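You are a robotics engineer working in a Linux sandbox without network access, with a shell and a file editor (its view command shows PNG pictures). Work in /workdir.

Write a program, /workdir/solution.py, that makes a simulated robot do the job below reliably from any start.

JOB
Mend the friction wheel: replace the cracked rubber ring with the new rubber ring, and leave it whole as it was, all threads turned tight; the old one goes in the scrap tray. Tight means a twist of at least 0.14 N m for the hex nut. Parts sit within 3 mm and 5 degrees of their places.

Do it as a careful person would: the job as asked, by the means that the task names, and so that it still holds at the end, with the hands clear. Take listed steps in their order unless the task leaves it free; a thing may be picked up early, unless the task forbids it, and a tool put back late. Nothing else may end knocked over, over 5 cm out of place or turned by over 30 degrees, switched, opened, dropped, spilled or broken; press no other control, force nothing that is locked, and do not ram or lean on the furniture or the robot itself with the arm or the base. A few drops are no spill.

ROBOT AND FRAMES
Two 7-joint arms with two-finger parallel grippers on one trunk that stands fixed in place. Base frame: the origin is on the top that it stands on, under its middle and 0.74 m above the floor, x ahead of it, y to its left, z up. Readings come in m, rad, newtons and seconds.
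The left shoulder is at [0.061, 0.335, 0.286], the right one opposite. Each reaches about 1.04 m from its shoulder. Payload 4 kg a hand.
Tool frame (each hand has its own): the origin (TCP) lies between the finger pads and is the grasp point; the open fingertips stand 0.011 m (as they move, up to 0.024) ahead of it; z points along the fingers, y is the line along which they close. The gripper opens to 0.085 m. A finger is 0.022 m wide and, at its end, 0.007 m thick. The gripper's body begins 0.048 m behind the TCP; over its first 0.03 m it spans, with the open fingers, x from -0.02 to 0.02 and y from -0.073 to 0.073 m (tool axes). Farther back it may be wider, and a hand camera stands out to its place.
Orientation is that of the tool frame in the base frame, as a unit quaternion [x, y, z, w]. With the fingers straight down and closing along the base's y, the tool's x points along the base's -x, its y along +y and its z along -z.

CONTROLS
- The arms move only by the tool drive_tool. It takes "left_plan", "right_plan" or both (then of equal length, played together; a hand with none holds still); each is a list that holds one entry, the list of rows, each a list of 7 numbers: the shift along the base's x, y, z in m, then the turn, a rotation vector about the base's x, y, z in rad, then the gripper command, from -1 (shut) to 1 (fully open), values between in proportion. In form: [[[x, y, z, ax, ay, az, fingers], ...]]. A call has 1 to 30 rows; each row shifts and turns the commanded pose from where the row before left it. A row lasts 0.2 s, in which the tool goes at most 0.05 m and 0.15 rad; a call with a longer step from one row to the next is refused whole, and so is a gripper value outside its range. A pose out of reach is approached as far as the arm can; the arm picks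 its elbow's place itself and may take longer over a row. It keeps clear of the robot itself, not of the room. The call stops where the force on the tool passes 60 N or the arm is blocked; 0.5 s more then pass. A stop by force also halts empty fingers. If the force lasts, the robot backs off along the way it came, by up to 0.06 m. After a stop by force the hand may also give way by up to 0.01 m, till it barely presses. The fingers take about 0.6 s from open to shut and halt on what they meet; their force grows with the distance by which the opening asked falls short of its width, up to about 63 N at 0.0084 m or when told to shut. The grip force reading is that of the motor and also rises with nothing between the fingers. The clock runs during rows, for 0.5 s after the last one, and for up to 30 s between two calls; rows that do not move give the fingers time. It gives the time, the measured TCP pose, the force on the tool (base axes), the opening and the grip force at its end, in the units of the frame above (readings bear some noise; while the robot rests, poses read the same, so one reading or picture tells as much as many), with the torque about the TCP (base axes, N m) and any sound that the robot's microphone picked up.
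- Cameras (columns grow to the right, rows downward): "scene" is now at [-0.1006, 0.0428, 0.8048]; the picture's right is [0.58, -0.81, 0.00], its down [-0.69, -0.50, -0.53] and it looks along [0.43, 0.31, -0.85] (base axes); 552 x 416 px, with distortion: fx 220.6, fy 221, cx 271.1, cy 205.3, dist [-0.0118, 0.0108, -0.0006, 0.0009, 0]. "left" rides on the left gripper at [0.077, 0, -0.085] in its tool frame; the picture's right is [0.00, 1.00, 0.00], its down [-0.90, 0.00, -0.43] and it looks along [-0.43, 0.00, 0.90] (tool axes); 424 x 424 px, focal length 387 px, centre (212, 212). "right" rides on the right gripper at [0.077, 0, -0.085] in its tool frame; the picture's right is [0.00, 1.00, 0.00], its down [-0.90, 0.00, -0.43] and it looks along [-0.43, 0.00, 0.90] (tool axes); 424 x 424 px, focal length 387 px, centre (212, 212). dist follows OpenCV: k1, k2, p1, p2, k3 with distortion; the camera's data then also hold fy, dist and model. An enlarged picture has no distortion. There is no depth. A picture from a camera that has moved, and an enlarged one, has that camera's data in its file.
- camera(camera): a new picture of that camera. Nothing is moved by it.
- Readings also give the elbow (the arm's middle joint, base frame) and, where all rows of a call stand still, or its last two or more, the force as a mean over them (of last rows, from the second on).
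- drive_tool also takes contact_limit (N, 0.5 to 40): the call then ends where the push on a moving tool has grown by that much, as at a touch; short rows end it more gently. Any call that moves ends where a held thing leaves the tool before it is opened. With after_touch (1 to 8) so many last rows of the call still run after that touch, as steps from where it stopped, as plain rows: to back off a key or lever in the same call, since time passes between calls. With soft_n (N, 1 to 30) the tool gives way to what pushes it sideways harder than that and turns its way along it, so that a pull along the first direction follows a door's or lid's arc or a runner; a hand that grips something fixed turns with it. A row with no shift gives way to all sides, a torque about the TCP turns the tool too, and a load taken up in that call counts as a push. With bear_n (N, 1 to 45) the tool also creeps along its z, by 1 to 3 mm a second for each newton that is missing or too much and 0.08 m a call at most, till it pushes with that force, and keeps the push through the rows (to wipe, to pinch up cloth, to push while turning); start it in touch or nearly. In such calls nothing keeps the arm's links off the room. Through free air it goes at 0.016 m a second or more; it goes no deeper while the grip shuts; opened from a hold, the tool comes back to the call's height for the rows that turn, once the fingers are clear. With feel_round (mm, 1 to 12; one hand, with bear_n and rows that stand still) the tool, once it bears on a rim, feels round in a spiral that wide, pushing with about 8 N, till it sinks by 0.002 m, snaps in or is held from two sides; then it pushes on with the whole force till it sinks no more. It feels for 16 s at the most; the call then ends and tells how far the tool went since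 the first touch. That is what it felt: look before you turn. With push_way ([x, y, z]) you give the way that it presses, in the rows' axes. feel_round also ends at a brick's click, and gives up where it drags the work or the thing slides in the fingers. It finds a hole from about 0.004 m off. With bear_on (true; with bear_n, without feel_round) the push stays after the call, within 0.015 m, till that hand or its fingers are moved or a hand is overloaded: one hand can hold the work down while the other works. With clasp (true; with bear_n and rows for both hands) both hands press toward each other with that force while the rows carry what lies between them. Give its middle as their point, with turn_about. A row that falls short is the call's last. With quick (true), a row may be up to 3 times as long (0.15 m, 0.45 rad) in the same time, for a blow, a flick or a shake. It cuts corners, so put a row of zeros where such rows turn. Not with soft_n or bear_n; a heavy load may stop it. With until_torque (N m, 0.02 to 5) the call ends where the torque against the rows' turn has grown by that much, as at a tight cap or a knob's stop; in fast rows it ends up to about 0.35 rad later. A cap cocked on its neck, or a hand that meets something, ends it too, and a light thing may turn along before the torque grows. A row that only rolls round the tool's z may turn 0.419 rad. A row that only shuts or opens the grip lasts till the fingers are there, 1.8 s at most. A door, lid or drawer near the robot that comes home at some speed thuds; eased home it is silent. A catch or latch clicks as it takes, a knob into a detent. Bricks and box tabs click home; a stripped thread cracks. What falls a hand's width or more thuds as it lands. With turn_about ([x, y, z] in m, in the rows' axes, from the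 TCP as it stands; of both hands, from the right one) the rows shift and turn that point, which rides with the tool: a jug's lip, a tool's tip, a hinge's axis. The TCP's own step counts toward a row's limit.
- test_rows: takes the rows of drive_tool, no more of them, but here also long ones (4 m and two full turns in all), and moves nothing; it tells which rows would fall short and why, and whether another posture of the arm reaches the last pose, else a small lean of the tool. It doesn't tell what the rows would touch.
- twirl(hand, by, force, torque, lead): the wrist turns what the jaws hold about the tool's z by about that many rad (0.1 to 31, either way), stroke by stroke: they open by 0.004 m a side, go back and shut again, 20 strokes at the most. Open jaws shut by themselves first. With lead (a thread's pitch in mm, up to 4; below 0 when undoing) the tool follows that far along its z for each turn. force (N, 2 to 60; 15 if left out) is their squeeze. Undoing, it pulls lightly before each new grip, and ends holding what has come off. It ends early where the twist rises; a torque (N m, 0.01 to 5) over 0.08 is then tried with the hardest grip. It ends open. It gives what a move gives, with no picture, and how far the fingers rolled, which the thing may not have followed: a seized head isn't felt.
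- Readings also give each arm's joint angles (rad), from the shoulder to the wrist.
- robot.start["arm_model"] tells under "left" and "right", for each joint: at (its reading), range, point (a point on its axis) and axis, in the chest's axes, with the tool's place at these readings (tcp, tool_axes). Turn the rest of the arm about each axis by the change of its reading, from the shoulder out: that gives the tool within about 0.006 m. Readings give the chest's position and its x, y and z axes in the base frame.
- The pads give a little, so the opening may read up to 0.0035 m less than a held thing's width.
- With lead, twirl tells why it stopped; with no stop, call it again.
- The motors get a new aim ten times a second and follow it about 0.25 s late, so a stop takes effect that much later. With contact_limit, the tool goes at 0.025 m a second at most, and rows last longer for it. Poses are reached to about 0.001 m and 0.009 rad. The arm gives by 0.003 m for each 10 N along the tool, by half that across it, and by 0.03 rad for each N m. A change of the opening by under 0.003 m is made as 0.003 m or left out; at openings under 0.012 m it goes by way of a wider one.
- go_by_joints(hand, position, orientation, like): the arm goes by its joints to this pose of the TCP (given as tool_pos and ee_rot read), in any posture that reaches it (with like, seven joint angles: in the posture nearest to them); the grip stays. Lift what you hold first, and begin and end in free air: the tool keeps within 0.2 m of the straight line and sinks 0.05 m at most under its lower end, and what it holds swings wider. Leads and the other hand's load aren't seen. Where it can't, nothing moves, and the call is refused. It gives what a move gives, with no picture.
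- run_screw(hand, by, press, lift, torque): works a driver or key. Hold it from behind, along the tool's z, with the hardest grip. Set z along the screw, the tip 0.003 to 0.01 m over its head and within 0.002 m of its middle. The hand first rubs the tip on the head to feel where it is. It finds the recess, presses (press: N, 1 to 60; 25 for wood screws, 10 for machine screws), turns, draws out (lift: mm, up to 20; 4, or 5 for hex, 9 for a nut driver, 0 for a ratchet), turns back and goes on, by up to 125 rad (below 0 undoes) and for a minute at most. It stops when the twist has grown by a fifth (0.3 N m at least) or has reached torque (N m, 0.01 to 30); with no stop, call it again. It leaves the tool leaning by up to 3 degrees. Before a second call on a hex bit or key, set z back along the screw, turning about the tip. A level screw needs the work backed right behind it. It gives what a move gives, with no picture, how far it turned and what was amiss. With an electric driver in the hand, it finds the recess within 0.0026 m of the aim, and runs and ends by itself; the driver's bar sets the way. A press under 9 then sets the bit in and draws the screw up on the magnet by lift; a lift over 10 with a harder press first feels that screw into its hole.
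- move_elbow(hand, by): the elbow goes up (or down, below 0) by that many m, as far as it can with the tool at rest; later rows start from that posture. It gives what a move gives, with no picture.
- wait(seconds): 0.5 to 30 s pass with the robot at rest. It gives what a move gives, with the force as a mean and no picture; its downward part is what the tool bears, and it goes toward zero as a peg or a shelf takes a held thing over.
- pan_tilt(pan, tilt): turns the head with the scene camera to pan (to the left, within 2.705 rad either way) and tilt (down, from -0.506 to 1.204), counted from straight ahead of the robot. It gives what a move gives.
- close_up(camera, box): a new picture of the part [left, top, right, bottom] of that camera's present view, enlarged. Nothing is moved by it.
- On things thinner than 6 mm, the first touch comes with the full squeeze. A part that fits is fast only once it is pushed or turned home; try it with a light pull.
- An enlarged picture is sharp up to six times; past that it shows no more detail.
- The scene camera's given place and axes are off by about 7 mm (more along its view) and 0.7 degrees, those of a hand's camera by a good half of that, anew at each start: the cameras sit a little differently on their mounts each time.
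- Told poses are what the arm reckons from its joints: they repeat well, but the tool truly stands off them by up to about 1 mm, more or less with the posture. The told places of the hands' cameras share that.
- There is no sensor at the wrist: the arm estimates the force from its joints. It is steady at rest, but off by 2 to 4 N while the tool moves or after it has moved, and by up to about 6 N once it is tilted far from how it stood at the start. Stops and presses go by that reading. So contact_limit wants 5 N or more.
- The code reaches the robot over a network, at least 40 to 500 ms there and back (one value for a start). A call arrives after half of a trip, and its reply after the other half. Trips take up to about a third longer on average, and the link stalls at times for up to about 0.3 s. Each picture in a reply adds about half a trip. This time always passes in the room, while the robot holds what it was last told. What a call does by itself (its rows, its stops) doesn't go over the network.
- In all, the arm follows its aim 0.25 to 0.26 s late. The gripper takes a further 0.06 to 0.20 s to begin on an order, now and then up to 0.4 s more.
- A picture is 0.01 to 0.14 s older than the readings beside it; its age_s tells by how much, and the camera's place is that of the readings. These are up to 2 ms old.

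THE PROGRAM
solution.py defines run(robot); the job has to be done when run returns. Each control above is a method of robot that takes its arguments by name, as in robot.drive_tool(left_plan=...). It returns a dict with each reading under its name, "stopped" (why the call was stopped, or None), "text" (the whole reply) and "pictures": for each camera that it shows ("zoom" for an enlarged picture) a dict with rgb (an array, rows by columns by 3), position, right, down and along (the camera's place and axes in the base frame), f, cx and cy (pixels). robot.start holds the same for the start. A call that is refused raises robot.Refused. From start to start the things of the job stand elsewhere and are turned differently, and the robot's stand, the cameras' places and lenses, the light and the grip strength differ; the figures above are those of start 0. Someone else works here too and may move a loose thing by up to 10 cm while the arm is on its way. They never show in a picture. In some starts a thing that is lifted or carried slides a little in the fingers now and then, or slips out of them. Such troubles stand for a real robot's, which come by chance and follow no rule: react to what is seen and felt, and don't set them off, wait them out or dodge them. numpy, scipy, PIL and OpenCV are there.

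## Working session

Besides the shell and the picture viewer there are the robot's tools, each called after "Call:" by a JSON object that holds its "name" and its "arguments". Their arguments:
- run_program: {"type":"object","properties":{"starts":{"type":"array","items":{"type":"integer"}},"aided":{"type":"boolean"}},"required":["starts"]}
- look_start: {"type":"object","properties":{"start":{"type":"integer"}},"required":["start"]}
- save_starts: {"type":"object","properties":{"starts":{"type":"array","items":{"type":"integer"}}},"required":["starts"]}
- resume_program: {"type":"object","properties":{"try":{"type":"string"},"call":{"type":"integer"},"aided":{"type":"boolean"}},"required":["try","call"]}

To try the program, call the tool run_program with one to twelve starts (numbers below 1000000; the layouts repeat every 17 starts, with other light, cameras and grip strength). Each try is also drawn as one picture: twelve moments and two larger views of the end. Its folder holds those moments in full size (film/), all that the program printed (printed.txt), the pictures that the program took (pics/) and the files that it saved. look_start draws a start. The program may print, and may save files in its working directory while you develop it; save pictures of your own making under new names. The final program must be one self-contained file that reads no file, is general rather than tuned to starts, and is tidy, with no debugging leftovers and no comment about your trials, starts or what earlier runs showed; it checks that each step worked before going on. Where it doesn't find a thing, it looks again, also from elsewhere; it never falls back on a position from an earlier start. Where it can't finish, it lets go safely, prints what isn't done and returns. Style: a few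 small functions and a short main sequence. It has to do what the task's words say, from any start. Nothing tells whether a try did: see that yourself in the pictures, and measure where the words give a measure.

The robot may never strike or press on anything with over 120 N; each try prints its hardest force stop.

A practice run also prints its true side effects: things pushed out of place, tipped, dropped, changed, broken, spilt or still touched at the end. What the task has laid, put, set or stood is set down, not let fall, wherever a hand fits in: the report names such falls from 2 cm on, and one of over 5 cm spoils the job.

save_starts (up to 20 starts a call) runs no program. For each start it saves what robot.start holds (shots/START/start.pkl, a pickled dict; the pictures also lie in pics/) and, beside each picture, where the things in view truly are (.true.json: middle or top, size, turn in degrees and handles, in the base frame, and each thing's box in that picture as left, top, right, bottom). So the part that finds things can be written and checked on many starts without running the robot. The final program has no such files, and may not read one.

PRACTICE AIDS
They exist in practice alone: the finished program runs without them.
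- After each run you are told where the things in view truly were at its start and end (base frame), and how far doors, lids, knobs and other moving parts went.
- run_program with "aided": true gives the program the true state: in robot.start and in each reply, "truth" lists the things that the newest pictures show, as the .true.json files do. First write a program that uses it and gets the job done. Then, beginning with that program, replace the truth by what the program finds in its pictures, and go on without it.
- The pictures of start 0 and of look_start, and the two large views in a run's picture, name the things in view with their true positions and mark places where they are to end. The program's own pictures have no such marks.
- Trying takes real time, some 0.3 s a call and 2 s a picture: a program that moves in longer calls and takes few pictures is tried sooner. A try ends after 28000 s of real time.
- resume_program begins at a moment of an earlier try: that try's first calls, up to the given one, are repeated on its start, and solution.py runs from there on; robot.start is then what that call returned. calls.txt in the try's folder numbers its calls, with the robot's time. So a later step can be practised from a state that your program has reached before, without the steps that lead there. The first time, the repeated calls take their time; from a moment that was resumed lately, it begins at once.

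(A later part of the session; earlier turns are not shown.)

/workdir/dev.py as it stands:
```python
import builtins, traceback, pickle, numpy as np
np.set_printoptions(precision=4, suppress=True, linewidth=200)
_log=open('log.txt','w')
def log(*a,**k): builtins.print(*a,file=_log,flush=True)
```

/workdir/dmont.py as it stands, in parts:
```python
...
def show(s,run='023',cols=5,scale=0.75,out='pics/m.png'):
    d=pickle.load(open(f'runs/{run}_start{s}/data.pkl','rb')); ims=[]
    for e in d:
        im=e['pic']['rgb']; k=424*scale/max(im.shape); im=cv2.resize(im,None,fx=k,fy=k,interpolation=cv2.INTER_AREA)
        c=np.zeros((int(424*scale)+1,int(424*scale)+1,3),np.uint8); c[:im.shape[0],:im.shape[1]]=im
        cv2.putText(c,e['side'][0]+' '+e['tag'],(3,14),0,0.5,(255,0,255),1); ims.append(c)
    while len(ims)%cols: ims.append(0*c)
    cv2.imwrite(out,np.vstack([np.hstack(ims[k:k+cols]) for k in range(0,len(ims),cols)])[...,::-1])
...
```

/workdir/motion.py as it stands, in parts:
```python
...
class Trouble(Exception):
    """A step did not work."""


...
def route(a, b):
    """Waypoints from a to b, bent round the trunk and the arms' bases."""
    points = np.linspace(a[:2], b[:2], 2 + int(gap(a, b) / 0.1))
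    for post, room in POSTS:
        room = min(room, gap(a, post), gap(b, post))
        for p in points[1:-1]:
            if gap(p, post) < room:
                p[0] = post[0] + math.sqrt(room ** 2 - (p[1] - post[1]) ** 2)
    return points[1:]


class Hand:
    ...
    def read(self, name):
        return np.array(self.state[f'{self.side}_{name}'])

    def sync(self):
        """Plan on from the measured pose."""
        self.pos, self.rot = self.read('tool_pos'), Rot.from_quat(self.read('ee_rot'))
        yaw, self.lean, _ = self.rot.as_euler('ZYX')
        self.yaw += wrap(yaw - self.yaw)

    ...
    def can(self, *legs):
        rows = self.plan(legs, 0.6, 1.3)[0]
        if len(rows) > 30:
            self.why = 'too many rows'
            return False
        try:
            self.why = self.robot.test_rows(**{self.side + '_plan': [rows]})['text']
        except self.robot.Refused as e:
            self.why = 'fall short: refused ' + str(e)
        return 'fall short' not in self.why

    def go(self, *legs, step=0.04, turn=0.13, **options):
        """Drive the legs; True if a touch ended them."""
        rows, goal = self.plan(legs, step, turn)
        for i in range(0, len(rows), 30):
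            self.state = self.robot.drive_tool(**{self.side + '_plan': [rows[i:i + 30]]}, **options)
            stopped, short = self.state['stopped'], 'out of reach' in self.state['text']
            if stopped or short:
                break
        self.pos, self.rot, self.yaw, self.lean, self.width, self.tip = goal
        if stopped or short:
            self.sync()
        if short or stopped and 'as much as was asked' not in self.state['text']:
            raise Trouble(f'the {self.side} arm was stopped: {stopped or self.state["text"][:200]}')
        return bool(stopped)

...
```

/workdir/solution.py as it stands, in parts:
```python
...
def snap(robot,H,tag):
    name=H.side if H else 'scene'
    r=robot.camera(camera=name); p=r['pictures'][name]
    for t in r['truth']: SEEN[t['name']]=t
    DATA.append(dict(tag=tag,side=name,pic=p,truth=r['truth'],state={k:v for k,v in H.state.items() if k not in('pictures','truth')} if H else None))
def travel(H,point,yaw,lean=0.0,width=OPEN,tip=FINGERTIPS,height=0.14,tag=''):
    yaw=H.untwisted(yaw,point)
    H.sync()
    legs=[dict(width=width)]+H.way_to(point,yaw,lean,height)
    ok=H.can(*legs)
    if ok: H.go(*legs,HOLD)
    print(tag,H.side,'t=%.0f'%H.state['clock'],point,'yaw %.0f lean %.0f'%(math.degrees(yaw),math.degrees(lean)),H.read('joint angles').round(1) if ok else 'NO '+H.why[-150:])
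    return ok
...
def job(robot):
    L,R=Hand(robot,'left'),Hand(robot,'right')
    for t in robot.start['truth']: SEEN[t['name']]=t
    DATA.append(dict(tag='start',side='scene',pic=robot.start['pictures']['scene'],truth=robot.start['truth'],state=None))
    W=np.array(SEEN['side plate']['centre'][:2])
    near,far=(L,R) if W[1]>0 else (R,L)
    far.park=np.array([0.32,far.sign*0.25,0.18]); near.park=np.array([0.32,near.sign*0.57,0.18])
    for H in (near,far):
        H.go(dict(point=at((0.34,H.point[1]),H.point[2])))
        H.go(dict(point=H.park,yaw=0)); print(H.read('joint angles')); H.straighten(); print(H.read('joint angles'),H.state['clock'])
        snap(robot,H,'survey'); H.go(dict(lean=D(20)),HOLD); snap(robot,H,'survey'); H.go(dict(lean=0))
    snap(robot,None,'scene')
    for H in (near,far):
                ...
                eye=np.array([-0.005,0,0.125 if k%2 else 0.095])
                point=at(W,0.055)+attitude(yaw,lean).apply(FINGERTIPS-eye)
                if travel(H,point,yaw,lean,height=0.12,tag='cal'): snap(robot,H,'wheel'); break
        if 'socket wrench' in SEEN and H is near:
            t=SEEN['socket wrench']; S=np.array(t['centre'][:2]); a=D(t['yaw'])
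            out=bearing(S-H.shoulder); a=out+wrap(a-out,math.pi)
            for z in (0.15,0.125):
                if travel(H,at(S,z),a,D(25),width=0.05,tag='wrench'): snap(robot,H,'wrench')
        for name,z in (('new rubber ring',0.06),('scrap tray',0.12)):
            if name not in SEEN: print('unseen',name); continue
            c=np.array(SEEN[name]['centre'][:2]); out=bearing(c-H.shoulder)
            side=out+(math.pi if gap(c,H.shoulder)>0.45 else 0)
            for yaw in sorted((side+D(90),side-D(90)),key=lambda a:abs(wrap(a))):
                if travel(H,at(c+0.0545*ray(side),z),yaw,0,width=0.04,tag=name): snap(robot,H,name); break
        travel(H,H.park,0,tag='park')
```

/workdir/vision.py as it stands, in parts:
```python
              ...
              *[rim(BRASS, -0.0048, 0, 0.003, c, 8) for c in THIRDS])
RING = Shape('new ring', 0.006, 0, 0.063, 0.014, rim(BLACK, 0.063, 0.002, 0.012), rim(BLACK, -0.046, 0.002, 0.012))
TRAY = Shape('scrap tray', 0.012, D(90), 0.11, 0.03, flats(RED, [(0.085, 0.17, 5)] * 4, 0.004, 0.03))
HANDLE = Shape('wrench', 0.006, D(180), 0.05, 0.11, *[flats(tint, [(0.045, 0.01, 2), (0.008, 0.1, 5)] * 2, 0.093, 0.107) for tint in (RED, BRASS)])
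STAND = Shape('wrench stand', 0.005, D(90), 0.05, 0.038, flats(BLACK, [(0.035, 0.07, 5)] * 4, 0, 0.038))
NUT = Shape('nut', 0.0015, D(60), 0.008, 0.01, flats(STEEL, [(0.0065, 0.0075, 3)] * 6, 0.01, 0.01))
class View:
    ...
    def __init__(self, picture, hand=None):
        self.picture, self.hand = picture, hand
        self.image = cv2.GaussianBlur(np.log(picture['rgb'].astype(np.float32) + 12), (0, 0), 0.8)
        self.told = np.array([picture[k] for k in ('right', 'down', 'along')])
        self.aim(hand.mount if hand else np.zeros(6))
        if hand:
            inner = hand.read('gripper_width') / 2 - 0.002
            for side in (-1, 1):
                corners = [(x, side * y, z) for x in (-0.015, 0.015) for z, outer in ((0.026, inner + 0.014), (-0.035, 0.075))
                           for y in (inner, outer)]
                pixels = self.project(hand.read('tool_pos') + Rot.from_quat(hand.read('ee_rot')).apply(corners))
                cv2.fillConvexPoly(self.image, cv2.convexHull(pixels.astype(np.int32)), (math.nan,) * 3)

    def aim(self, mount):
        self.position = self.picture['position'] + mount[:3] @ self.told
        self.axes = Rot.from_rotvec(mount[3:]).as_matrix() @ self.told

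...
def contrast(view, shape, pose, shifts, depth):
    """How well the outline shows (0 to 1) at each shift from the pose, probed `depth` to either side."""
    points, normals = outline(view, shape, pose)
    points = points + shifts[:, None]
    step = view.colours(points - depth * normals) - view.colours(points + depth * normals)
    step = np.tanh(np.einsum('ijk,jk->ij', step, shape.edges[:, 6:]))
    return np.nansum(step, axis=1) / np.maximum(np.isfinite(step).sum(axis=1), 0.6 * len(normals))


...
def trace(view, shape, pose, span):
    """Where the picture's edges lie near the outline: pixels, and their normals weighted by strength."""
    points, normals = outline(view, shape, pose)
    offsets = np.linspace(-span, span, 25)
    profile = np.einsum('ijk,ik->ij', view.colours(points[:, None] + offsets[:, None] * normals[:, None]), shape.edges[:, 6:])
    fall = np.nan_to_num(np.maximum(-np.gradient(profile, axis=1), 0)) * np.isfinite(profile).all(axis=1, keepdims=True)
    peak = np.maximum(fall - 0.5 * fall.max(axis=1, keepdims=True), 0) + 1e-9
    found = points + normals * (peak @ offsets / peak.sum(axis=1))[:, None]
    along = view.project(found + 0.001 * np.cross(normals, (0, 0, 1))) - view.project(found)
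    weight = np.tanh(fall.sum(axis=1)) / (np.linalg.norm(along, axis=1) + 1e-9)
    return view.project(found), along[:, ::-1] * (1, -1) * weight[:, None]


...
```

View /workdir/pics/m.png

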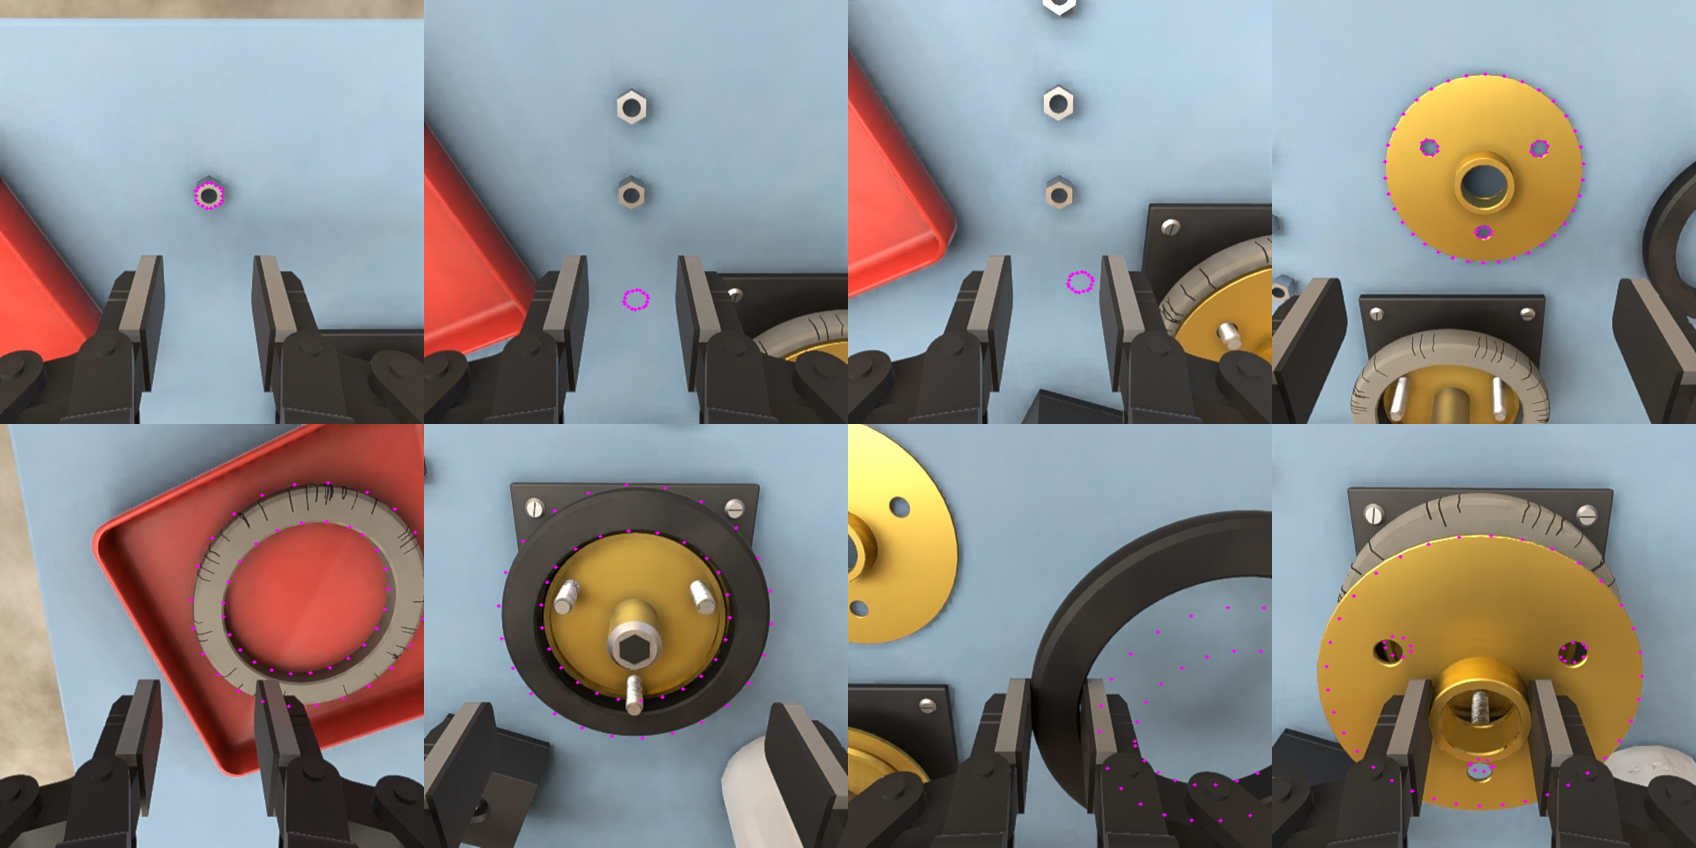

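```bash
cd /workdir && cat > main.py <<'E'
"""Replace the cracked rubber ring of the friction wheel with the new one.

The arm beside the wheel breaks the nuts loose with the wrench. The other arm, which has
room to stand upright, takes the wheel apart, changes the ring and puts it together again.
"""
import math
from collections import namedtuple

import cv2
import numpy as np
from scipy.optimize import least_squares
from scipy.spatial.transform import Rotation as Rot

D = math.radians
UP = np.array([0.0, 0.0, 1.0])
TRIES = 6

# The robot: tool-frame points, the hand as balls (x, y, z, radius), and the room to leave round its posts.
OPEN = 0.085
FINGERTIPS, WRIST = np.array([0, 0, 0.0245]), np.array([0, 0, -0.31])
BALLS = np.array([(x, side * y, z, r) for side in (-1, 1) for x, y, z, r in
                  ((0, 0.018, 0.012, 0.012), (0, 0.04, -0.025, 0.02), (0, 0.05, -0.07, 0.025), (0.075, 0.025, -0.095, 0.025))])
POSTS = (((0.0, 0.0), 0.16), ((0.06, 0.33), 0.14), ((0.06, -0.33), 0.14))
HOLD = {}

# The wheel: heights of the seats, and the thread.
RING_SEAT, PLATE_SEAT, NUT_SEAT, THREAD_START, NUT_TOP = 0.033, 0.047, 0.05, 0.0575, 0.06
STUD_CIRCLE, PITCH = 0.035, 0.00125
STROKES = round(6 * (THREAD_START - NUT_SEAT) / PITCH)


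class Trouble(Exception):
    """A step did not work."""


def wrap(angle, period=2 * math.pi):
    return (angle + period / 2) % period - period / 2


def at(xy, z):
    return np.array([xy[0], xy[1], z], float)


def ray(angle):
    return np.stack([np.cos(angle), np.sin(angle)], -1)


def bearing(v):
    return math.atan2(v[1], v[0])


def gap(a, b):
    return math.hypot(a[0] - b[0], a[1] - b[1])


def spokes(count, first=0.0):
    return first + np.arange(count) * 2 * math.pi / count


def attitude(yaw, lean):
    """Fingers down, the camera's side facing `yaw`, the hand leaning that way by `lean`."""
    return Rot.from_euler('ZYX', [yaw, lean, math.pi])


# ---------------------------------------------------------------- what the things look like

# Weights on log(red, green, blue) that make a material stand out by about 1.
BRASS, STEEL, RED, BLACK = np.array([(0, 2, -2), (3, 0, -3), (2, -2, 0), (-0.6, -0.6, -0.6)])

# An outline. grain: the step of a search; period: the turn after which it looks the same, 0 if round.
Shape = namedtuple('Shape', 'grain period radius height edges')
# How a thing is taken: `wall` from its axis and `rise` over its foot, by the tool's point `pad`.
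Grasp = namedtuple('Grasp', 'turns leans wall rise pad opening squeeze width')


def rim(tint, radius, foot, top, count, centre=(0, 0)):
    """Edge points (x, y, normal, foot, top, tint) of a round wall; a negative radius is a hole."""
    return [[*(centre + radius * n), *n, foot, top, *tint] for n in ray(spokes(count))]


def flats(tint, sides, foot, top):
    """Edge points of a prism; a side is its distance from the axis, its width and its number of points."""
    return [[*(depth * n + width * s * np.array([-n[1], n[0]])), *n, foot, top, *tint]
            for n, (depth, width, count) in zip(ray(spokes(len(sides))), sides) for s in np.linspace(-0.35, 0.35, count)]


def holes(radius, foot, top):
    return [e for centre in STUD_CIRCLE * ray(spokes(3)) for e in rim(BRASS, -radius, foot, top, 10, centre)]


def ring_shape(tint):
    return Shape(0.006, 0, 0.063, 0.014, np.array(rim(tint, 0.063, 0.002, 0.012, 24) + rim(tint, -0.046, 0.002, 0.012, 24)))


DISC = Shape(0.008, 0, 0.07, 0.066, np.array(rim(BRASS, 0.056, 0.048, 0.05, 24)))
WHEEL = Shape(0.004, D(120), 0.07, 0.066, np.array(
    rim(BRASS, 0.056, 0.048, 0.05, 36) + rim(BRASS, -0.0115, 0.062, 0.062, 12) + holes(0.0073, NUT_TOP, NUT_TOP)))
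PLATE = Shape(0.003, D(120), 0.056, 0.017, np.array(rim(BRASS, 0.056, 0.001, 0.003, 36) + holes(0.0048, 0, 0.003)))
NUT = Shape(0.0015, D(60), 0.008, 0.01, np.array(
    flats(STEEL, [(0.0065, 0.0075, 3)] * 6, 0.01, 0.01) + rim(BLACK, 0.004, 0.01, 0.01, 6)))
NEW_RING, OLD_RING, SCRAP_RING = ring_shape(BLACK), ring_shape(STEEL), ring_shape(-RED)
TRAY = Shape(0.012, D(90), 0.115, 0.03, np.array(flats(RED, [(0.085, 0.17, 5)] * 4, 0.004, 0.03)))
STAND = Shape(0.005, D(90), 0.05, 0.038, np.array(flats(BLACK, [(0.035, 0.07, 5)] * 4, 0, 0.038)))
WRENCH = Shape(0.006, D(180), 0.047, 0.102, np.array(
    [e for tint in (RED, BRASS) for e in flats(tint, [(0.045, 0.01, 2), (0.008, 0.1, 5)] * 2, 0.087, 0.101)]))
WRENCH_REST = 0.006

NUT_GRASP = Grasp([D(30)], [0, D(12), D(20)], 0, 0.002, FINGERTIPS, 0.024, 0.009, 0.013)
PLATE_GRASP = Grasp(spokes(6), [0, D(12)], 0, 0.005, FINGERTIPS, 0.045, 0.02, 0.0327)
RING_GRASP = Grasp([D(90), D(-90)], [0, D(10), D(20)], 0.0545, 0.006, FINGERTIPS, 0.033, 0.008, 0.0182)
WRENCH_GRASP = Grasp(spokes(2), [D(25)], 0, 0.091, np.zeros(3), 0.04, 0, 0.0156)


# ---------------------------------------------------------------- seeing

class View:
    """A picture with its camera. A hand's camera is corrected by its mount, and its fingers are blanked out."""

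    def __init__(self, picture, hand=None):
        self.picture = picture
        self.image = cv2.GaussianBlur(np.log(picture['rgb'].astype(np.float32) + 12), (0, 0), 0.8)
        self.aim(hand.mount if hand else np.zeros(6))
        for side in (-1, 1) if hand else ():
            inner = hand.read('gripper_width') / 2 - 0.002
            finger = [(x, side * y, z) for x in (-0.015, 0.015)
                      for y, z in ((inner, 0.026), (inner + 0.014, 0.026), (inner, -0.035), (0.075, -0.035))]
            pixels = self.project(hand.read('tool_pos') + Rot.from_quat(hand.read('ee_rot')).apply(finger))
            cv2.fillConvexPoly(self.image, cv2.convexHull(pixels.astype(np.int32)), (math.nan,) * 3)

    def aim(self, mount):
        told = np.array([self.picture[k] for k in ('right', 'down', 'along')])
        self.mount = mount
        self.position = self.picture['position'] + mount[:3] @ told
        self.axes = Rot.from_rotvec(mount[3:]).as_matrix() @ told

    def project(self, points):
        p, local = self.picture, (points - self.position) @ self.axes.T
        slopes = local[..., :2] / np.maximum(local[..., 2:], 1e-3)
        return slopes * (p['f'], p.get('fy', p['f'])) + (p['cx'] - 0.5, p['cy'] - 0.5)

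    def colours(self, points):
        """Log colours at a table of points; NaN where they are out of sight."""
        return cv2.remap(self.image, self.project(points).astype(np.float32), None, cv2.INTER_LINEAR,
                         borderValue=(math.nan,) * 3)


def outline(view, shape, pose):
    """The shape's silhouette at pose (x, y, z, angle): points and their normals."""
    edges, turn = shape.edges, Rot.from_euler('z', pose[3])
    normals = turn.apply(np.c_[edges[:, 2:4], np.zeros(len(edges))])
    foot, top = (pose[:3] + turn.apply(edges[:, [0, 1, k]]) for k in (4, 5))
    facing = np.sum(normals * (view.position - top), axis=1, keepdims=True) > 0
    return np.where(facing, foot, top), normals


def contrast(view, shape, pose, shifts):
    """How well the outline shows, from 0 to 1, at each shift from the pose."""
    points, normals = outline(view, shape, pose)
    points = points + shifts[:, None]
    steps = view.colours(points - shape.grain * normals) - view.colours(points + shape.grain * normals)
    steps = np.tanh(np.einsum('ijk,jk->ij', steps, shape.edges[:, 6:]))
    return np.nansum(steps, axis=1) / np.maximum(np.isfinite(steps).sum(axis=1), 0.6 * len(normals))


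def trace(view, shape, pose, span):
    """Where the picture's edges lie within `span` of the outline: pixels, and normals weighted by contrast."""
    points, normals = outline(view, shape, pose)
    offsets = np.linspace(-span, span, 25)
    colours = view.colours(points[:, None] + offsets[:, None] * normals[:, None])
    profiles = np.einsum('ijk,ik->ij', colours, shape.edges[:, 6:])
    profiles[np.isnan(profiles).any(axis=1)] = 0
    falls = np.maximum(-np.gradient(profiles, axis=1), 0)
    peaks = np.maximum(falls - 0.5 * falls.max(axis=1, keepdims=True), 0) + 1e-9
    found = points + normals * (peaks @ offsets / peaks.sum(axis=1))[:, None]
    along = view.project(found + 0.001 * np.cross(normals, UP)) - view.project(found)
    weights = np.tanh(falls.sum(axis=1)) / (np.linalg.norm(along, axis=1) + 1e-9)
    return view.project(found), along[:, ::-1] * (1, -1) * weights[:, None]


def fit(views, shape, pose, play=(0.02, 0.02, 0, 1), mount_play=(0,) * 6):
    """The pose, and within `mount_play` the camera's mount, that lay the outline best on the edges."""
    start, scale = np.r_[pose, views[0].mount], np.r_[play, mount_play]
    free, best = scale > 0, start.copy()

    def misses(change):
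        best[free] = start[free] + change * scale[free]
        found = [change]
        for view, (pixels, normals) in zip(views, traces):
            view.aim(best[4:].copy())
            found.append(np.sum((view.project(outline(view, shape, best[:4])[0]) - pixels) * normals, axis=1))
        return np.concatenate(found)

    change, pixel = np.zeros(free.sum()), np.linalg.norm(views[0].position - pose[:3]) / views[0].picture['f']
    for span in (1.5, 0.9, 0.5):
        traces = [trace(view, shape, best[:4], max(span * shape.grain, 3 * pixel)) for view in views]
        change = least_squares(misses, change, loss='soft_l1', f_scale=0.7).x
        misses(change)
    return best[:4]


def locate(view, shape, pose, reach, taken=()):
    """The shape's pose within `reach` of the given one and off the `taken` spots; None if it does not show."""
    steps = np.arange(-reach, reach + 1e-6, shape.grain)
    shifts = np.stack(np.meshgrid(steps, steps, [0.0]), -1).reshape(-1, 3)
    centres = pose[:3] + shifts
    pixels = view.project(centres + UP * shape.height) / view.image.shape[1::-1]
    wanted = (np.abs(pixels - 0.5) < 0.7).all(axis=1) & (np.abs(centres[:, 0] - 0.18) < 0.24)
    for spot in taken:
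        wanted &= np.linalg.norm(centres[:, :2] - spot[:2], axis=1) > 1.5 * shape.radius
    shifts, count = shifts[wanted], max(1, round(shape.period / D(10)))
    best, found = 0.55, None
    for turn in wrap(np.arange(count) / count, 1) * shape.period:
        for some in np.array_split(shifts, len(shifts) // 20000 + 1) if len(shifts) else ():
            scores = contrast(view, shape, pose + (0, 0, 0, turn), some)
            if scores.max() > best:
                best, found = scores.max(), pose + (*some[scores.argmax()], turn)
    return None if found is None else fit([view], shape, found)


def bare_table(view):
    """Points of the blue top, each with its distance from anything else."""
    cells = np.stack(np.meshgrid(np.arange(0, 0.48, 0.01), np.arange(-0.8, 0.8, 0.01), [0.0]), -1)[:, :, 0]
    warmth = view.colours(cells) @ (1, 0, -1)
    blue = (warmth < np.nanpercentile(warmth, 20) + 0.17).astype(np.uint8)
    room = 0.01 * cv2.distanceTransform(np.pad(blue, 1), cv2.DIST_L2, 5)[1:-1, 1:-1]
    return cells[::2, ::2].reshape(-1, 3), room[::2, ::2].ravel()


# ---------------------------------------------------------------- moving

class Stance(namedtuple('Stance', 'point yaw lean tip', defaults=[FINGERTIPS])):
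    """A pose of a hand: its tool-frame point `tip` lies at `point`."""

    def of(self, local):
        return self.point + attitude(self.yaw, self.lean).apply(local - self.tip)

    def by(self, tip):
        return self._replace(point=self.of(tip), tip=tip)

    def raised(self, height):
        return self._replace(point=self.point + UP * height)


def route(a, b):
    """Waypoints from a to b, bent round the trunk and the arms' bases."""
    points = np.linspace(a[:2], b[:2], 2 + int(gap(a, b) / 0.08))
    for post, room in POSTS:
        room = min(room, gap(a, post), gap(b, post))
        for p in points[1:-1]:
            if gap(p, post) < room:
                p[0] = post[0] + math.sqrt(room ** 2 - (p[1] - post[1]) ** 2)
    return points


class Hand:
    """An arm. A leg of its moves is a dict with any of a Stance's fields and the fingers' width."""

    def __init__(self, robot, side):
        self.robot, self.side, self.state = robot, side, robot.start
        self.sign = 1 if side == 'left' else -1
        self.shoulder = np.array([0.061, 0.335 * self.sign, 0.286])
        self.tip, self.width, self.mount = FINGERTIPS, OPEN, np.zeros(6)
        self.wheel = self.held = self.home = None
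        self.yaw = self.ahead(self.read('tool_pos')) - self.sign * self.read('joint angles')[6]
        self.sync()

    def read(self, name):
        return np.array(self.state[f'{self.side}_{name}'])

    def ahead(self, point):
        return bearing(point - self.shoulder)

    def sync(self):
        """Plan on from the measured pose."""
        self.pos, self.rot = self.read('tool_pos'), Rot.from_quat(self.read('ee_rot'))
        yaw, self.lean, _ = self.rot.as_euler('ZYX')
        self.yaw += wrap(yaw - self.yaw)

    @property
    def point(self):
        return self.pos + self.rot.apply(self.tip)

    @property
    def stance(self):
        return Stance(self.point, self.yaw, self.lean, self.tip)

    def look(self):
        return View(self.robot.camera(camera=self.side)['pictures'][self.side], self)

    def rows(self, legs, step, turn):
        pos, rot, yaw, lean, width, tip, rows = self.pos, self.rot, self.yaw, self.lean, self.width, self.tip, []
        for leg in legs:
            tip, width = leg.get('tip', tip), leg.get('width', width)
            now = np.array([*(pos + rot.apply(tip)), yaw, lean])
            yaw, lean = leg.get('yaw', yaw), leg.get('lean', lean)
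            goal = np.array([*leg.get('point', now[:3]), yaw, lean])
            sweep = math.hypot(*(goal - now)[3:])
            way = np.linalg.norm((goal - now)[:3]) + sweep * np.linalg.norm(tip)
            for q in np.linspace(now, goal, 1 + max(1, math.ceil(max(sweep / turn, way / step))))[1:]:
                r = attitude(*q[3:])
                p = q[:3] - r.apply(tip)
                rows.append([*(p - pos).tolist(), *(r * rot.inv()).as_rotvec().tolist(), 2 * width / OPEN - 1])
                pos, rot = p, r
        return rows, (pos, rot, yaw, lean, width, tip)

    def can(self, *legs):
        try:
            reply = self.robot.test_rows(**{self.side + '_plan': [self.rows(legs, 0.6, 1.3)[0]]})
        except self.robot.Refused:
            return False
        return 'fall short' not in reply['text']

    def go(self, *legs, step=0.035, turn=0.13, **options):
        """Drive the legs; True if a touch ended them."""
        rows, goal = self.rows(legs, step, turn)
        for i in range(0, len(rows), 30):
            self.state = self.robot.drive_tool(**{self.side + '_plan': [rows[i:i + 30]]}, **options)
            stopped = self.state['stopped'] or ('out of reach' in self.state['text'] and 'out of reach')
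            if stopped:
                break
        self.pos, self.rot, self.yaw, self.lean, self.width, self.tip = goal
        if stopped:
            self.sync()
            if 'as much as was asked' not in self.state['text']:
                raise Trouble(f'the {self.side} arm stopped: {stopped}')
        return bool(stopped)

    def lower(self, stance, slack=0.0):
        """Come straight down to a stance, or `slack` past it, until something is touched; the height left."""
        self.tip = stance.tip
        for _ in range(2):
            self.sync()
            above = stance.raised(self.point[2] - stance.point[2])
            touched = self.go(above._asdict(), HOLD, stance.raised(-slack)._asdict(), HOLD, step=0.005, contact_limit=7)
            self.sync()
            left = self.point[2] - stance.point[2]
            if not touched or left < 0.002:
                break
            self.go(dict(point=self.point + UP * 0.003))
        return left

    def lift(self, height, limit=20):
        """Rise gently; True if nothing held the hand back."""
        self.sync()
        start = self.point
        self.go(dict(point=start + UP * height), HOLD, step=min(height / 3, 0.005), contact_limit=limit)
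        self.sync()
        return self.point[2] - start[2] > 0.7 * height

    def grips(self, grasp):
        return grasp.squeeze + 0.002 < self.read('gripper_width') and abs(self.read('gripper_width') - grasp.width) < 0.004

    def straighten(self):
        """Bring the elbow back over the line from shoulder to hand."""
        ahead = self.ahead(self.pos)
        like = [-self.sign * ahead, 0.4, 0, 1.6, 0, 1.2, -self.sign * (self.yaw - ahead)]
        if np.abs(self.read('joint angles') - like)[[0, 2]].max() > 0.7:
            try:
                self.state = self.robot.go_by_joints(hand=self.side, position=self.pos.tolist(),
                                                     orientation=self.rot.as_quat().tolist(), like=like)
            except self.robot.Refused as refusal:
                print('The elbow stays where it is:', refusal)
            self.sync()


# ---------------------------------------------------------------- the things

# Where a thing can lie: the angles it may have there, how far the hand turns there, and what holds it.
Place = namedtuple('Place', 'point angles swing holder', defaults=[0, None])


class Part:
    """A thing with its last known pose (x, y, z, angle) and, if it belongs in the wheel, its seat."""

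    def __init__(self, name, shape, grasp=None, rest=0.0):
        self.name, self.shape, self.grasp, self.rest = name, shape, grasp, rest
        self.pose, self.seat, self.seated = None, None, False

    def sit(self):
        self.pose, self.seated = np.r_[self.seat.point, self.seat.angles[0]], True

    def place(self):
        if self.seated:
            return self.seat
        count = {0: 12, D(60): 6}.get(self.shape.period, 1)
        return Place(self.pose[:3], spokes(count, self.pose[3]))

    def detach(self, hand):
        """Free the gripped part from its seat."""

    def attach(self, hand):
        """Make the held part fast on its seat; False if it is still loose in the hand."""
        return True


class Nut(Part):
    """Turned by the fingertips, a sixth of a turn at a time, so that they stay clear of the hub."""

    GAP = 0.019

    def strokes(self, hand, way, count, squeeze=NUT_GRASP.squeeze, sweep=D(60)):
        """Let go, turn back, grip and turn on, `count` times; way is 1 to undo and -1 to do up."""
        for first in range(0, count, 3):
            hand.sync()
            legs = []
            for _ in range(min(3, count - first)):
                start = self.stance._replace(yaw=self.stance.yaw - D(30) * (1 + way))
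                self.stance = self.stance.raised(way * PITCH / 6 if way > 0 or start.point[2] > NUT_SEAT - 0.001 else 0)
                legs += [dict(width=self.GAP), start._asdict(), HOLD, dict(width=squeeze),
                         dict(point=self.stance.point, yaw=start.yaw + way * sweep), HOLD]
            hand.go(*legs, turn=0.36, quick=True)

    def comes_off(self, hand):
        hand.sync()
        stance = hand.stance
        if hand.lift(0.006, limit=7):
            return True
        hand.go(stance._asdict())
        return False

    def detach(self, hand):
        self.stance = hand.aimed
        self.strokes(hand, 1, STROKES - 4)
        for _ in range(12):
            if self.comes_off(hand):
                hand.tip = self.stance.tip
                return
            self.strokes(hand, 1, 1)
        raise Trouble(f'the {self.name} does not come off')

    def attach(self, hand):
        self.stance = hand.aimed
        hand.go(HOLD, dict(yaw=self.stance.yaw - D(60)), HOLD, bear_n=5, push_way=[0, 0, -1])
        if self.comes_off(hand):
            return False
        hand.held = None
        self.stance = self.stance._replace(point=at(self.stance.point, THREAD_START), tip=hand.grasp_tip)
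        self.strokes(hand, -1, STROKES - 4)
        for _ in range(12):
            self.strokes(hand, -1, 1, sweep=D(30))
            if self.resists(hand):
                break
            hand.go(dict(yaw=hand.yaw - D(30)), HOLD)
            if self.resists(hand):
                break
        else:
            raise Trouble(f'the {self.name} does not get tight')
        self.strokes(hand, -1, 1, squeeze=0.004)
        return True

    @staticmethod
    def resists(hand):
        """A nut that no longer follows wedges the fingers apart."""
        return hand.read('gripper_width') > NUT_GRASP.width + 0.0008


class Bench:
    """What is known of the table, and the two arms that work on it."""

    def __init__(self, robot):
        self.robot, self.hands = robot, (Hand(robot, 'left'), Hand(robot, 'right'))
        self.wheel, self.tray, self.stand = Part('wheel', DISC), Part('scrap tray', TRAY), Part('wrench stand', STAND)
        self.wrench = Part('wrench', WRENCH, WRENCH_GRASP, WRENCH_REST)
        self.plate = Part('side plate', PLATE, PLATE_GRASP)
        self.old_ring, self.new_ring = Part('cracked ring', OLD_RING, RING_GRASP), Part('new ring', NEW_RING, RING_GRASP)
        self.nuts = [Nut(f'nut {k}', NUT, NUT_GRASP) for k in (1, 2, 3)]
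        self.parts = [self.wheel, self.tray, self.stand, self.wrench, self.plate, self.old_ring, self.new_ring, *self.nuts]
        self.near = self.far = self.busy = self.table = None

    # ------------------------------------------------------------ getting about

    def obstacles(self, clear_of=None):
        """Upright cylinders (x, y, radius, top) for the things that lie about."""
        return np.array([(*p.pose[:2], p.shape.radius, p.pose[2] + p.shape.height) for p in self.parts
                         if p.pose is not None and not p.seated and all(p is not h.held for h in self.hands)
                         and (clear_of is None or gap(p.pose, clear_of) > 0.04)] + [(0, 0, 0, 0)])

    def strain(self, hand, stance, swing=0):
        """How awkward a stance is: for the arm, and for the things round the hand."""
        total, things = stance.lean / D(10), self.obstacles(stance.point)
        for pose in (stance, stance._replace(yaw=stance.yaw + swing)):
            wrist, balls = pose.of(WRIST), pose.of(BALLS[:, :3])
            if np.linalg.norm(wrist - hand.shoulder) > 0.73 or gap(wrist, hand.shoulder) < 0.2:
                return math.inf
            aside = np.linalg.norm(balls[:, None, :2] - things[:, :2], axis=2) - things[:, 2]
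            room = np.hypot(np.maximum(aside, 0), np.maximum(balls[:, 2:] - things[:, 3], 0)) - BALLS[:, 3:]
            excess = ((0.015 - room.min()) / 0.004, (0.32 - gap(wrist, hand.shoulder)) / 0.03,
                      (np.abs(balls[:, 0] - 0.19).max() - 0.18) / 0.03, (abs(pose.yaw - hand.ahead(wrist)) - D(100)) / D(30),
                      *[(0.17 - gap(p, other.shoulder)) / 0.02 for p in (wrist, *balls[3::4]) for other in self.hands])
            total += sum(max(e, 0) for e in excess) / 2
        return total

    def way(self, start, goal, spread=0.06):
        """Legs that rise over the things on the way, cross over and end above or at the goal."""
        points, things = route(start.point, goal.point), self.obstacles()
        fine = np.concatenate([np.linspace(a, b, 5) for a, b in zip(points, points[1:])])
        aside = np.linalg.norm(fine[:, None] - things[:, :2], axis=2).min(axis=0) - things[:, 2]
        height = np.select([aside < spread, aside < 0.15], [things[:, 3] + 0.025, things[:, 3] - 0.03], 0.03).max()
        legs = [dict(tip=goal.tip, point=at(start.point, max(height, start.point[2])))]
        for share, xy in zip(np.linspace(0, 1, len(points))[1:], points[1:]):
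            z, yaw, lean = (a + share * (b - a) for a, b in zip((start.point[2], *start[1:3]), (goal.point[2], *goal[1:3])))
            legs.append(dict(point=at(xy, max(z, height)), yaw=yaw, lean=lean))
        return legs

    def stances(self, hand, places, turn=0.0, lean=0.0, tip=FINGERTIPS):
        """(strain, stance, place) for each way the hand can stand at the places, the easiest first."""
        options = []
        for rank, place in enumerate(places):
            for angle in place.angles:
                middle = Stance(place.point, angle + turn + place.swing / 2, lean, tip)
                ahead = hand.ahead(middle.of(WRIST))
                stance = middle._replace(yaw=ahead + wrap(middle.yaw - ahead) - place.swing / 2)
                options.append((self.strain(hand, stance, place.swing) + 0.1 * rank + 0.1 * abs(middle.yaw - ahead), stance, place))
        return sorted((o for o in options if o[0] < math.inf), key=lambda o: o[0])

    def visit(self, hand, options, spread=0.06):
        """Go above the first of the options that the arm can reach; that option, or None."""
        hand.sync()
        for option in options[:12]:
            _, stance, place = option
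            legs = self.way(hand.stance.by(stance.tip), stance, spread)
            if hand.can(*legs, stance._asdict(), dict(yaw=stance.yaw + place.swing)):
                hand.go(*legs, HOLD)
                return option
        return None

    def park(self, hand):
        hand.sync()
        hand.tip = FINGERTIPS
        hand.go(*self.way(hand.stance, hand.home), dict(width=OPEN), HOLD)
        hand.straighten()

    def use(self, hand):
        """Only one arm is out over the table at a time."""
        if self.busy not in (None, hand):
            self.park(self.busy)
        self.busy = hand
        return hand

    # ------------------------------------------------------------ finding things

    def scene(self):
        return View(self.robot.camera(camera='scene')['pictures']['scene'])

    def sight(self, part, view, reach=0.13):
        """Look for a part round where it last was, or all over the table; True if it shows."""
        guess = part.pose if part.pose is not None else np.array([0.18, 0, part.rest, 0])
        taken = [p.pose for p in self.parts if p is not part and p.shape is part.shape and p.pose is not None]
        for z in dict.fromkeys((guess[2], part.rest)):
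            pose = locate(view, part.shape, np.r_[guess[:2], z, guess[3]], reach if part.pose is not None else 0.8, taken)
            if pose is not None:
                part.pose = pose
                return True
        return False

    def find(self, part):
        """Search with the head's camera, then with the hands' from one station after another."""
        centre = next(p for p in (part.pose, self.wheel.pose, np.zeros(2)) if p is not None)
        stations = [at((x, y), 0.16) for x in (0.24, 0.36) for y in np.arange(-0.6, 0.61, 0.15)]
        for point in [None] + sorted(stations, key=lambda p: gap(p, centre))[:12]:
            if point is not None:
                hand = self.use(max(self.hands, key=lambda h: -abs(gap(point, h.shoulder) - 0.42)))
                options = [o for lean in (0, D(20)) for o in self.stances(hand, [Place(point, [D(-30), 0, D(30)])], lean=lean)]
                if self.visit(hand, options) and self.sight(part, hand.look(), 0.6):
                    return
            if part.shape is not NUT and self.sight(part, self.scene(), 0.6):
                return
        raise Trouble(f'the {part.name} is not to be found')

    def calibrate(self, hand):
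        """Look at the wheel from several sides: that gives its pose and the camera's mount for this arm."""
        self.use(hand).go(dict(width=OPEN))
        views, pose = [], self.wheel.pose
        for offset, distance in ((-60, 0.09), (-20, 0.12), (20, 0.09), (60, 0.12), (0, 0.08), (90, 0.09), (-90, 0.09)):
            place = Place(at(pose, NUT_SEAT), [self.near.ahead(pose[:3]) + D(offset)])
            options = [(strain, stance.by(FINGERTIPS), place) for lean in (0, D(15), D(25))
                       for strain, stance, _ in self.stances(hand, [place], lean=lean, tip=UP * distance)]
            if len(views) < 4 and self.visit(hand, sorted(options, key=lambda o: o[0])):
                view = hand.look()
                found = locate(view, WHEEL, pose, 0.05)
                if found is not None:
                    views, pose = views + [view], found
        if len(views) < 2:
            raise Trouble(f'the {hand.side} hand cannot get a good look at the wheel')
        hand.wheel = self.wheel.pose = fit(views, WHEEL, pose, (0.02, 0.02, 0.0003, 1), (0.004,) * 3 + (0.007,) * 3)
        hand.mount = views[0].mount

    def survey(self):
        """Draw the arms aside and find everything."""
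        self.sight(self.wheel, View(self.robot.start['pictures']['scene']))
        side = self.wheel.pose[1] if self.wheel.pose is not None else 0.0
        self.near, self.far = self.hands if side > 0 else self.hands[::-1]
        for hand, azimuth, reach in ((self.near, D(30) + 2.4 * abs(side), 0.36), (self.far, 0, 0.29)):
            hand.home = Stance(at(hand.shoulder[:2] + reach * ray(hand.sign * azimuth), 0.17), 0, 0)
            hand.go(dict(point=np.minimum(hand.point, (0.34, 1, 1))), dict(point=at(hand.home.point, hand.point[2]), yaw=0))
            self.park(hand)
        scene = self.scene()
        self.find(self.wheel)
        seen = self.wheel.pose
        self.calibrate(self.near)
        scene.position = scene.position + at(self.wheel.pose - seen, 0)
        self.table = bare_table(scene)
        for part in (self.tray, self.new_ring, self.wrench):
            if not self.sight(part, scene):
                self.find(part)

    def find_seats(self):
        """Set out the wheel's seats as the arm that works on them sees them."""
        self.calibrate(self.far)
        centre, angle = self.far.wheel[:2], self.far.wheel[3]
        self.plate.seat = Place(at(centre, PLATE_SEAT), [angle])
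        between_studs = [a + d for a in spokes(3, angle + D(60)) for d in (0, D(-15), D(15))]
        self.old_ring.seat = self.new_ring.seat = Place(at(centre, RING_SEAT), between_studs)
        for nut, azimuth in zip(self.nuts, spokes(3, angle)):
            nut.seat = Place(at(centre + STUD_CIRCLE * ray(azimuth), NUT_SEAT), spokes(2, azimuth), D(-60))
        for part in (self.plate, self.old_ring, *self.nuts):
            part.sit()

    def spots(self, part, hands):
        """Free places on the table that the given hands reach, the nearest to the wheel first."""
        cells, room = self.table
        things = self.obstacles(None if part.seated or part is self.busy.held else part.pose)
        aside = np.linalg.norm(cells[:, None, :2] - things[:, :2], axis=2) - things[:, 2] - np.where(things[:, 3] > 0.07, 0.08, 0)
        free = (room > part.shape.radius + 0.035) & (aside.min(axis=1) > part.shape.radius + 0.04) & (cells[:, 0] > 0.14)
        for hand in self.hands:
            reach = np.linalg.norm(cells[:, :2] - hand.shoulder[:2], axis=1)
            free &= (0.3 < reach) & (reach < 0.62) if hand in hands else 0.19 < reach
        return [Place(cell, spokes(12)) for cell in sorted(cells[free], key=lambda c: gap(c, self.wheel.pose))[:12:2]]

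    # ------------------------------------------------------------ handling things

    def choose_grip(self, hand, part, places):
        """(turn, stance) of the easiest grip with which the hand can also set the part on one of the places."""
        grasp, options = part.grasp, []
        for lean in grasp.leans:
            for turn in grasp.turns:
                rise = grasp.rise + (0.011 * math.sin(lean) if grasp.pad[2] else 0)
                tip = grasp.pad - attitude(0, lean).inv().apply(at(grasp.wall * ray(-turn), rise))
                picks, puts = (self.stances(hand, p, turn, lean, tip)[:4] for p in ([part.place()], places))
                options += [(a[0] + b[0], turn, a, b) for a in picks for b in puts]
        hand.sync()
        reachable = {}
        for _, turn, pick, put in sorted(options, key=lambda o: o[0])[:60]:
            above = pick[1].by(FINGERTIPS)
            legs = [*self.way(hand.stance.by(FINGERTIPS), above), above._asdict(), dict(yaw=above.yaw + pick[2].swing)]
            if id(pick) not in reachable:
                reachable[id(pick)] = hand.can(*legs)
            onward = [*self.way(pick[1], put[1])[::2], put[1].raised(0.05)._asdict(), put[1]._asdict()]
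            if reachable[id(pick)] and hand.can(*legs[::2], above._asdict(), *onward, dict(yaw=put[1].yaw + put[2].swing)):
                return turn, pick[1]
        return None

    def take(self, hand, part, turn, stance):
        """Look at the part from above, grip it and lift it; False if it turns out to lie elsewhere."""
        grasp, before = part.grasp, part.pose
        hand.sync()
        hand.go(*self.way(hand.stance.by(FINGERTIPS), stance.by(FINGERTIPS).raised(0.04)), dict(width=grasp.opening), HOLD)
        if not part.seated:
            view = hand.look()
            if not self.sight(part, view):
                self.find(part)
                return False
            change = part.pose - before if part.shape.period else np.r_[(part.pose - before)[:3], 0]
            if np.linalg.norm(change[:3]) > 0.012 or abs(change[3]) > D(15):
                return False
            stance = stance._replace(point=part.pose[:3], yaw=stance.yaw + change[3])
        if part.seated and part in self.nuts:
            hand.go(dict(width=Nut.GAP))
        hand.aimed, hand.grasp_tip = stance, stance.tip
        if hand.lower(stance) > 0.003:
            raise Trouble(f'the fingers met something at the {part.name}')
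        hand.go(dict(width=grasp.squeeze), HOLD, HOLD)
        if not hand.grips(grasp):
            raise Trouble(f'the grip on the {part.name} failed')
        hand.sync()
        hand.tip, hand.turn, hand.tilt = hand.rot.inv().apply(stance.point - hand.pos), turn, stance.lean
        hand.tip[1] = stance.tip[1]
        if part.seated:
            part.detach(hand)
        hand.held, part.seated = part, False
        if not hand.lift(0.03):
            raise Trouble(f'the {part.name} is stuck')
        return True

    def put(self, hand, places):
        """Carry the held part to one of the places and lower it until it touches; how high it stays, and where."""
        part = hand.held
        spread = max(0.06, part.grasp.wall + 0.045, part.shape.radius + 0.01)
        option = self.visit(hand, self.stances(hand, places, hand.turn, hand.tilt, hand.tip), spread)
        if option is None:
            raise Trouble(f'the {hand.side} arm reaches no place for the {part.name}')
        _, stance, place = option
        if place.holder:
            before = place.holder.pose
            if not self.sight(place.holder, hand.look(), 0.02) or gap(place.holder.pose, before) > 0.012:
                return math.inf
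            stance = stance._replace(point=stance.point + at(place.holder.pose - before, 0))
        hand.aimed = stance
        left = hand.lower(stance, slack=0.004)
        if not hand.grips(part.grasp):
            raise Trouble(f'the {part.name} has left the hand')
        return left

    def release(self, hand, part):
        """Let go, rise, and see where the part lies."""
        part.pose = np.r_[hand.aimed.point, hand.aimed.yaw - hand.turn]
        hand.held = None
        hand.sync()
        hand.go(dict(width=Nut.GAP if part in self.nuts else part.grasp.opening), HOLD)
        hand.tip = FINGERTIPS
        hand.go(dict(point=hand.point + UP * 0.05), HOLD, step=0.015)

    def set_aside(self, hand, hands):
        part, spots = hand.held, self.spots(hand.held, hands)
        for _ in range(3):
            if -0.003 < self.put(hand, spots) < 0.008:
                self.release(hand, part)
                if not self.sight(part, hand.look()):
                    self.find(part)
                return
            hand.lift(0.03)
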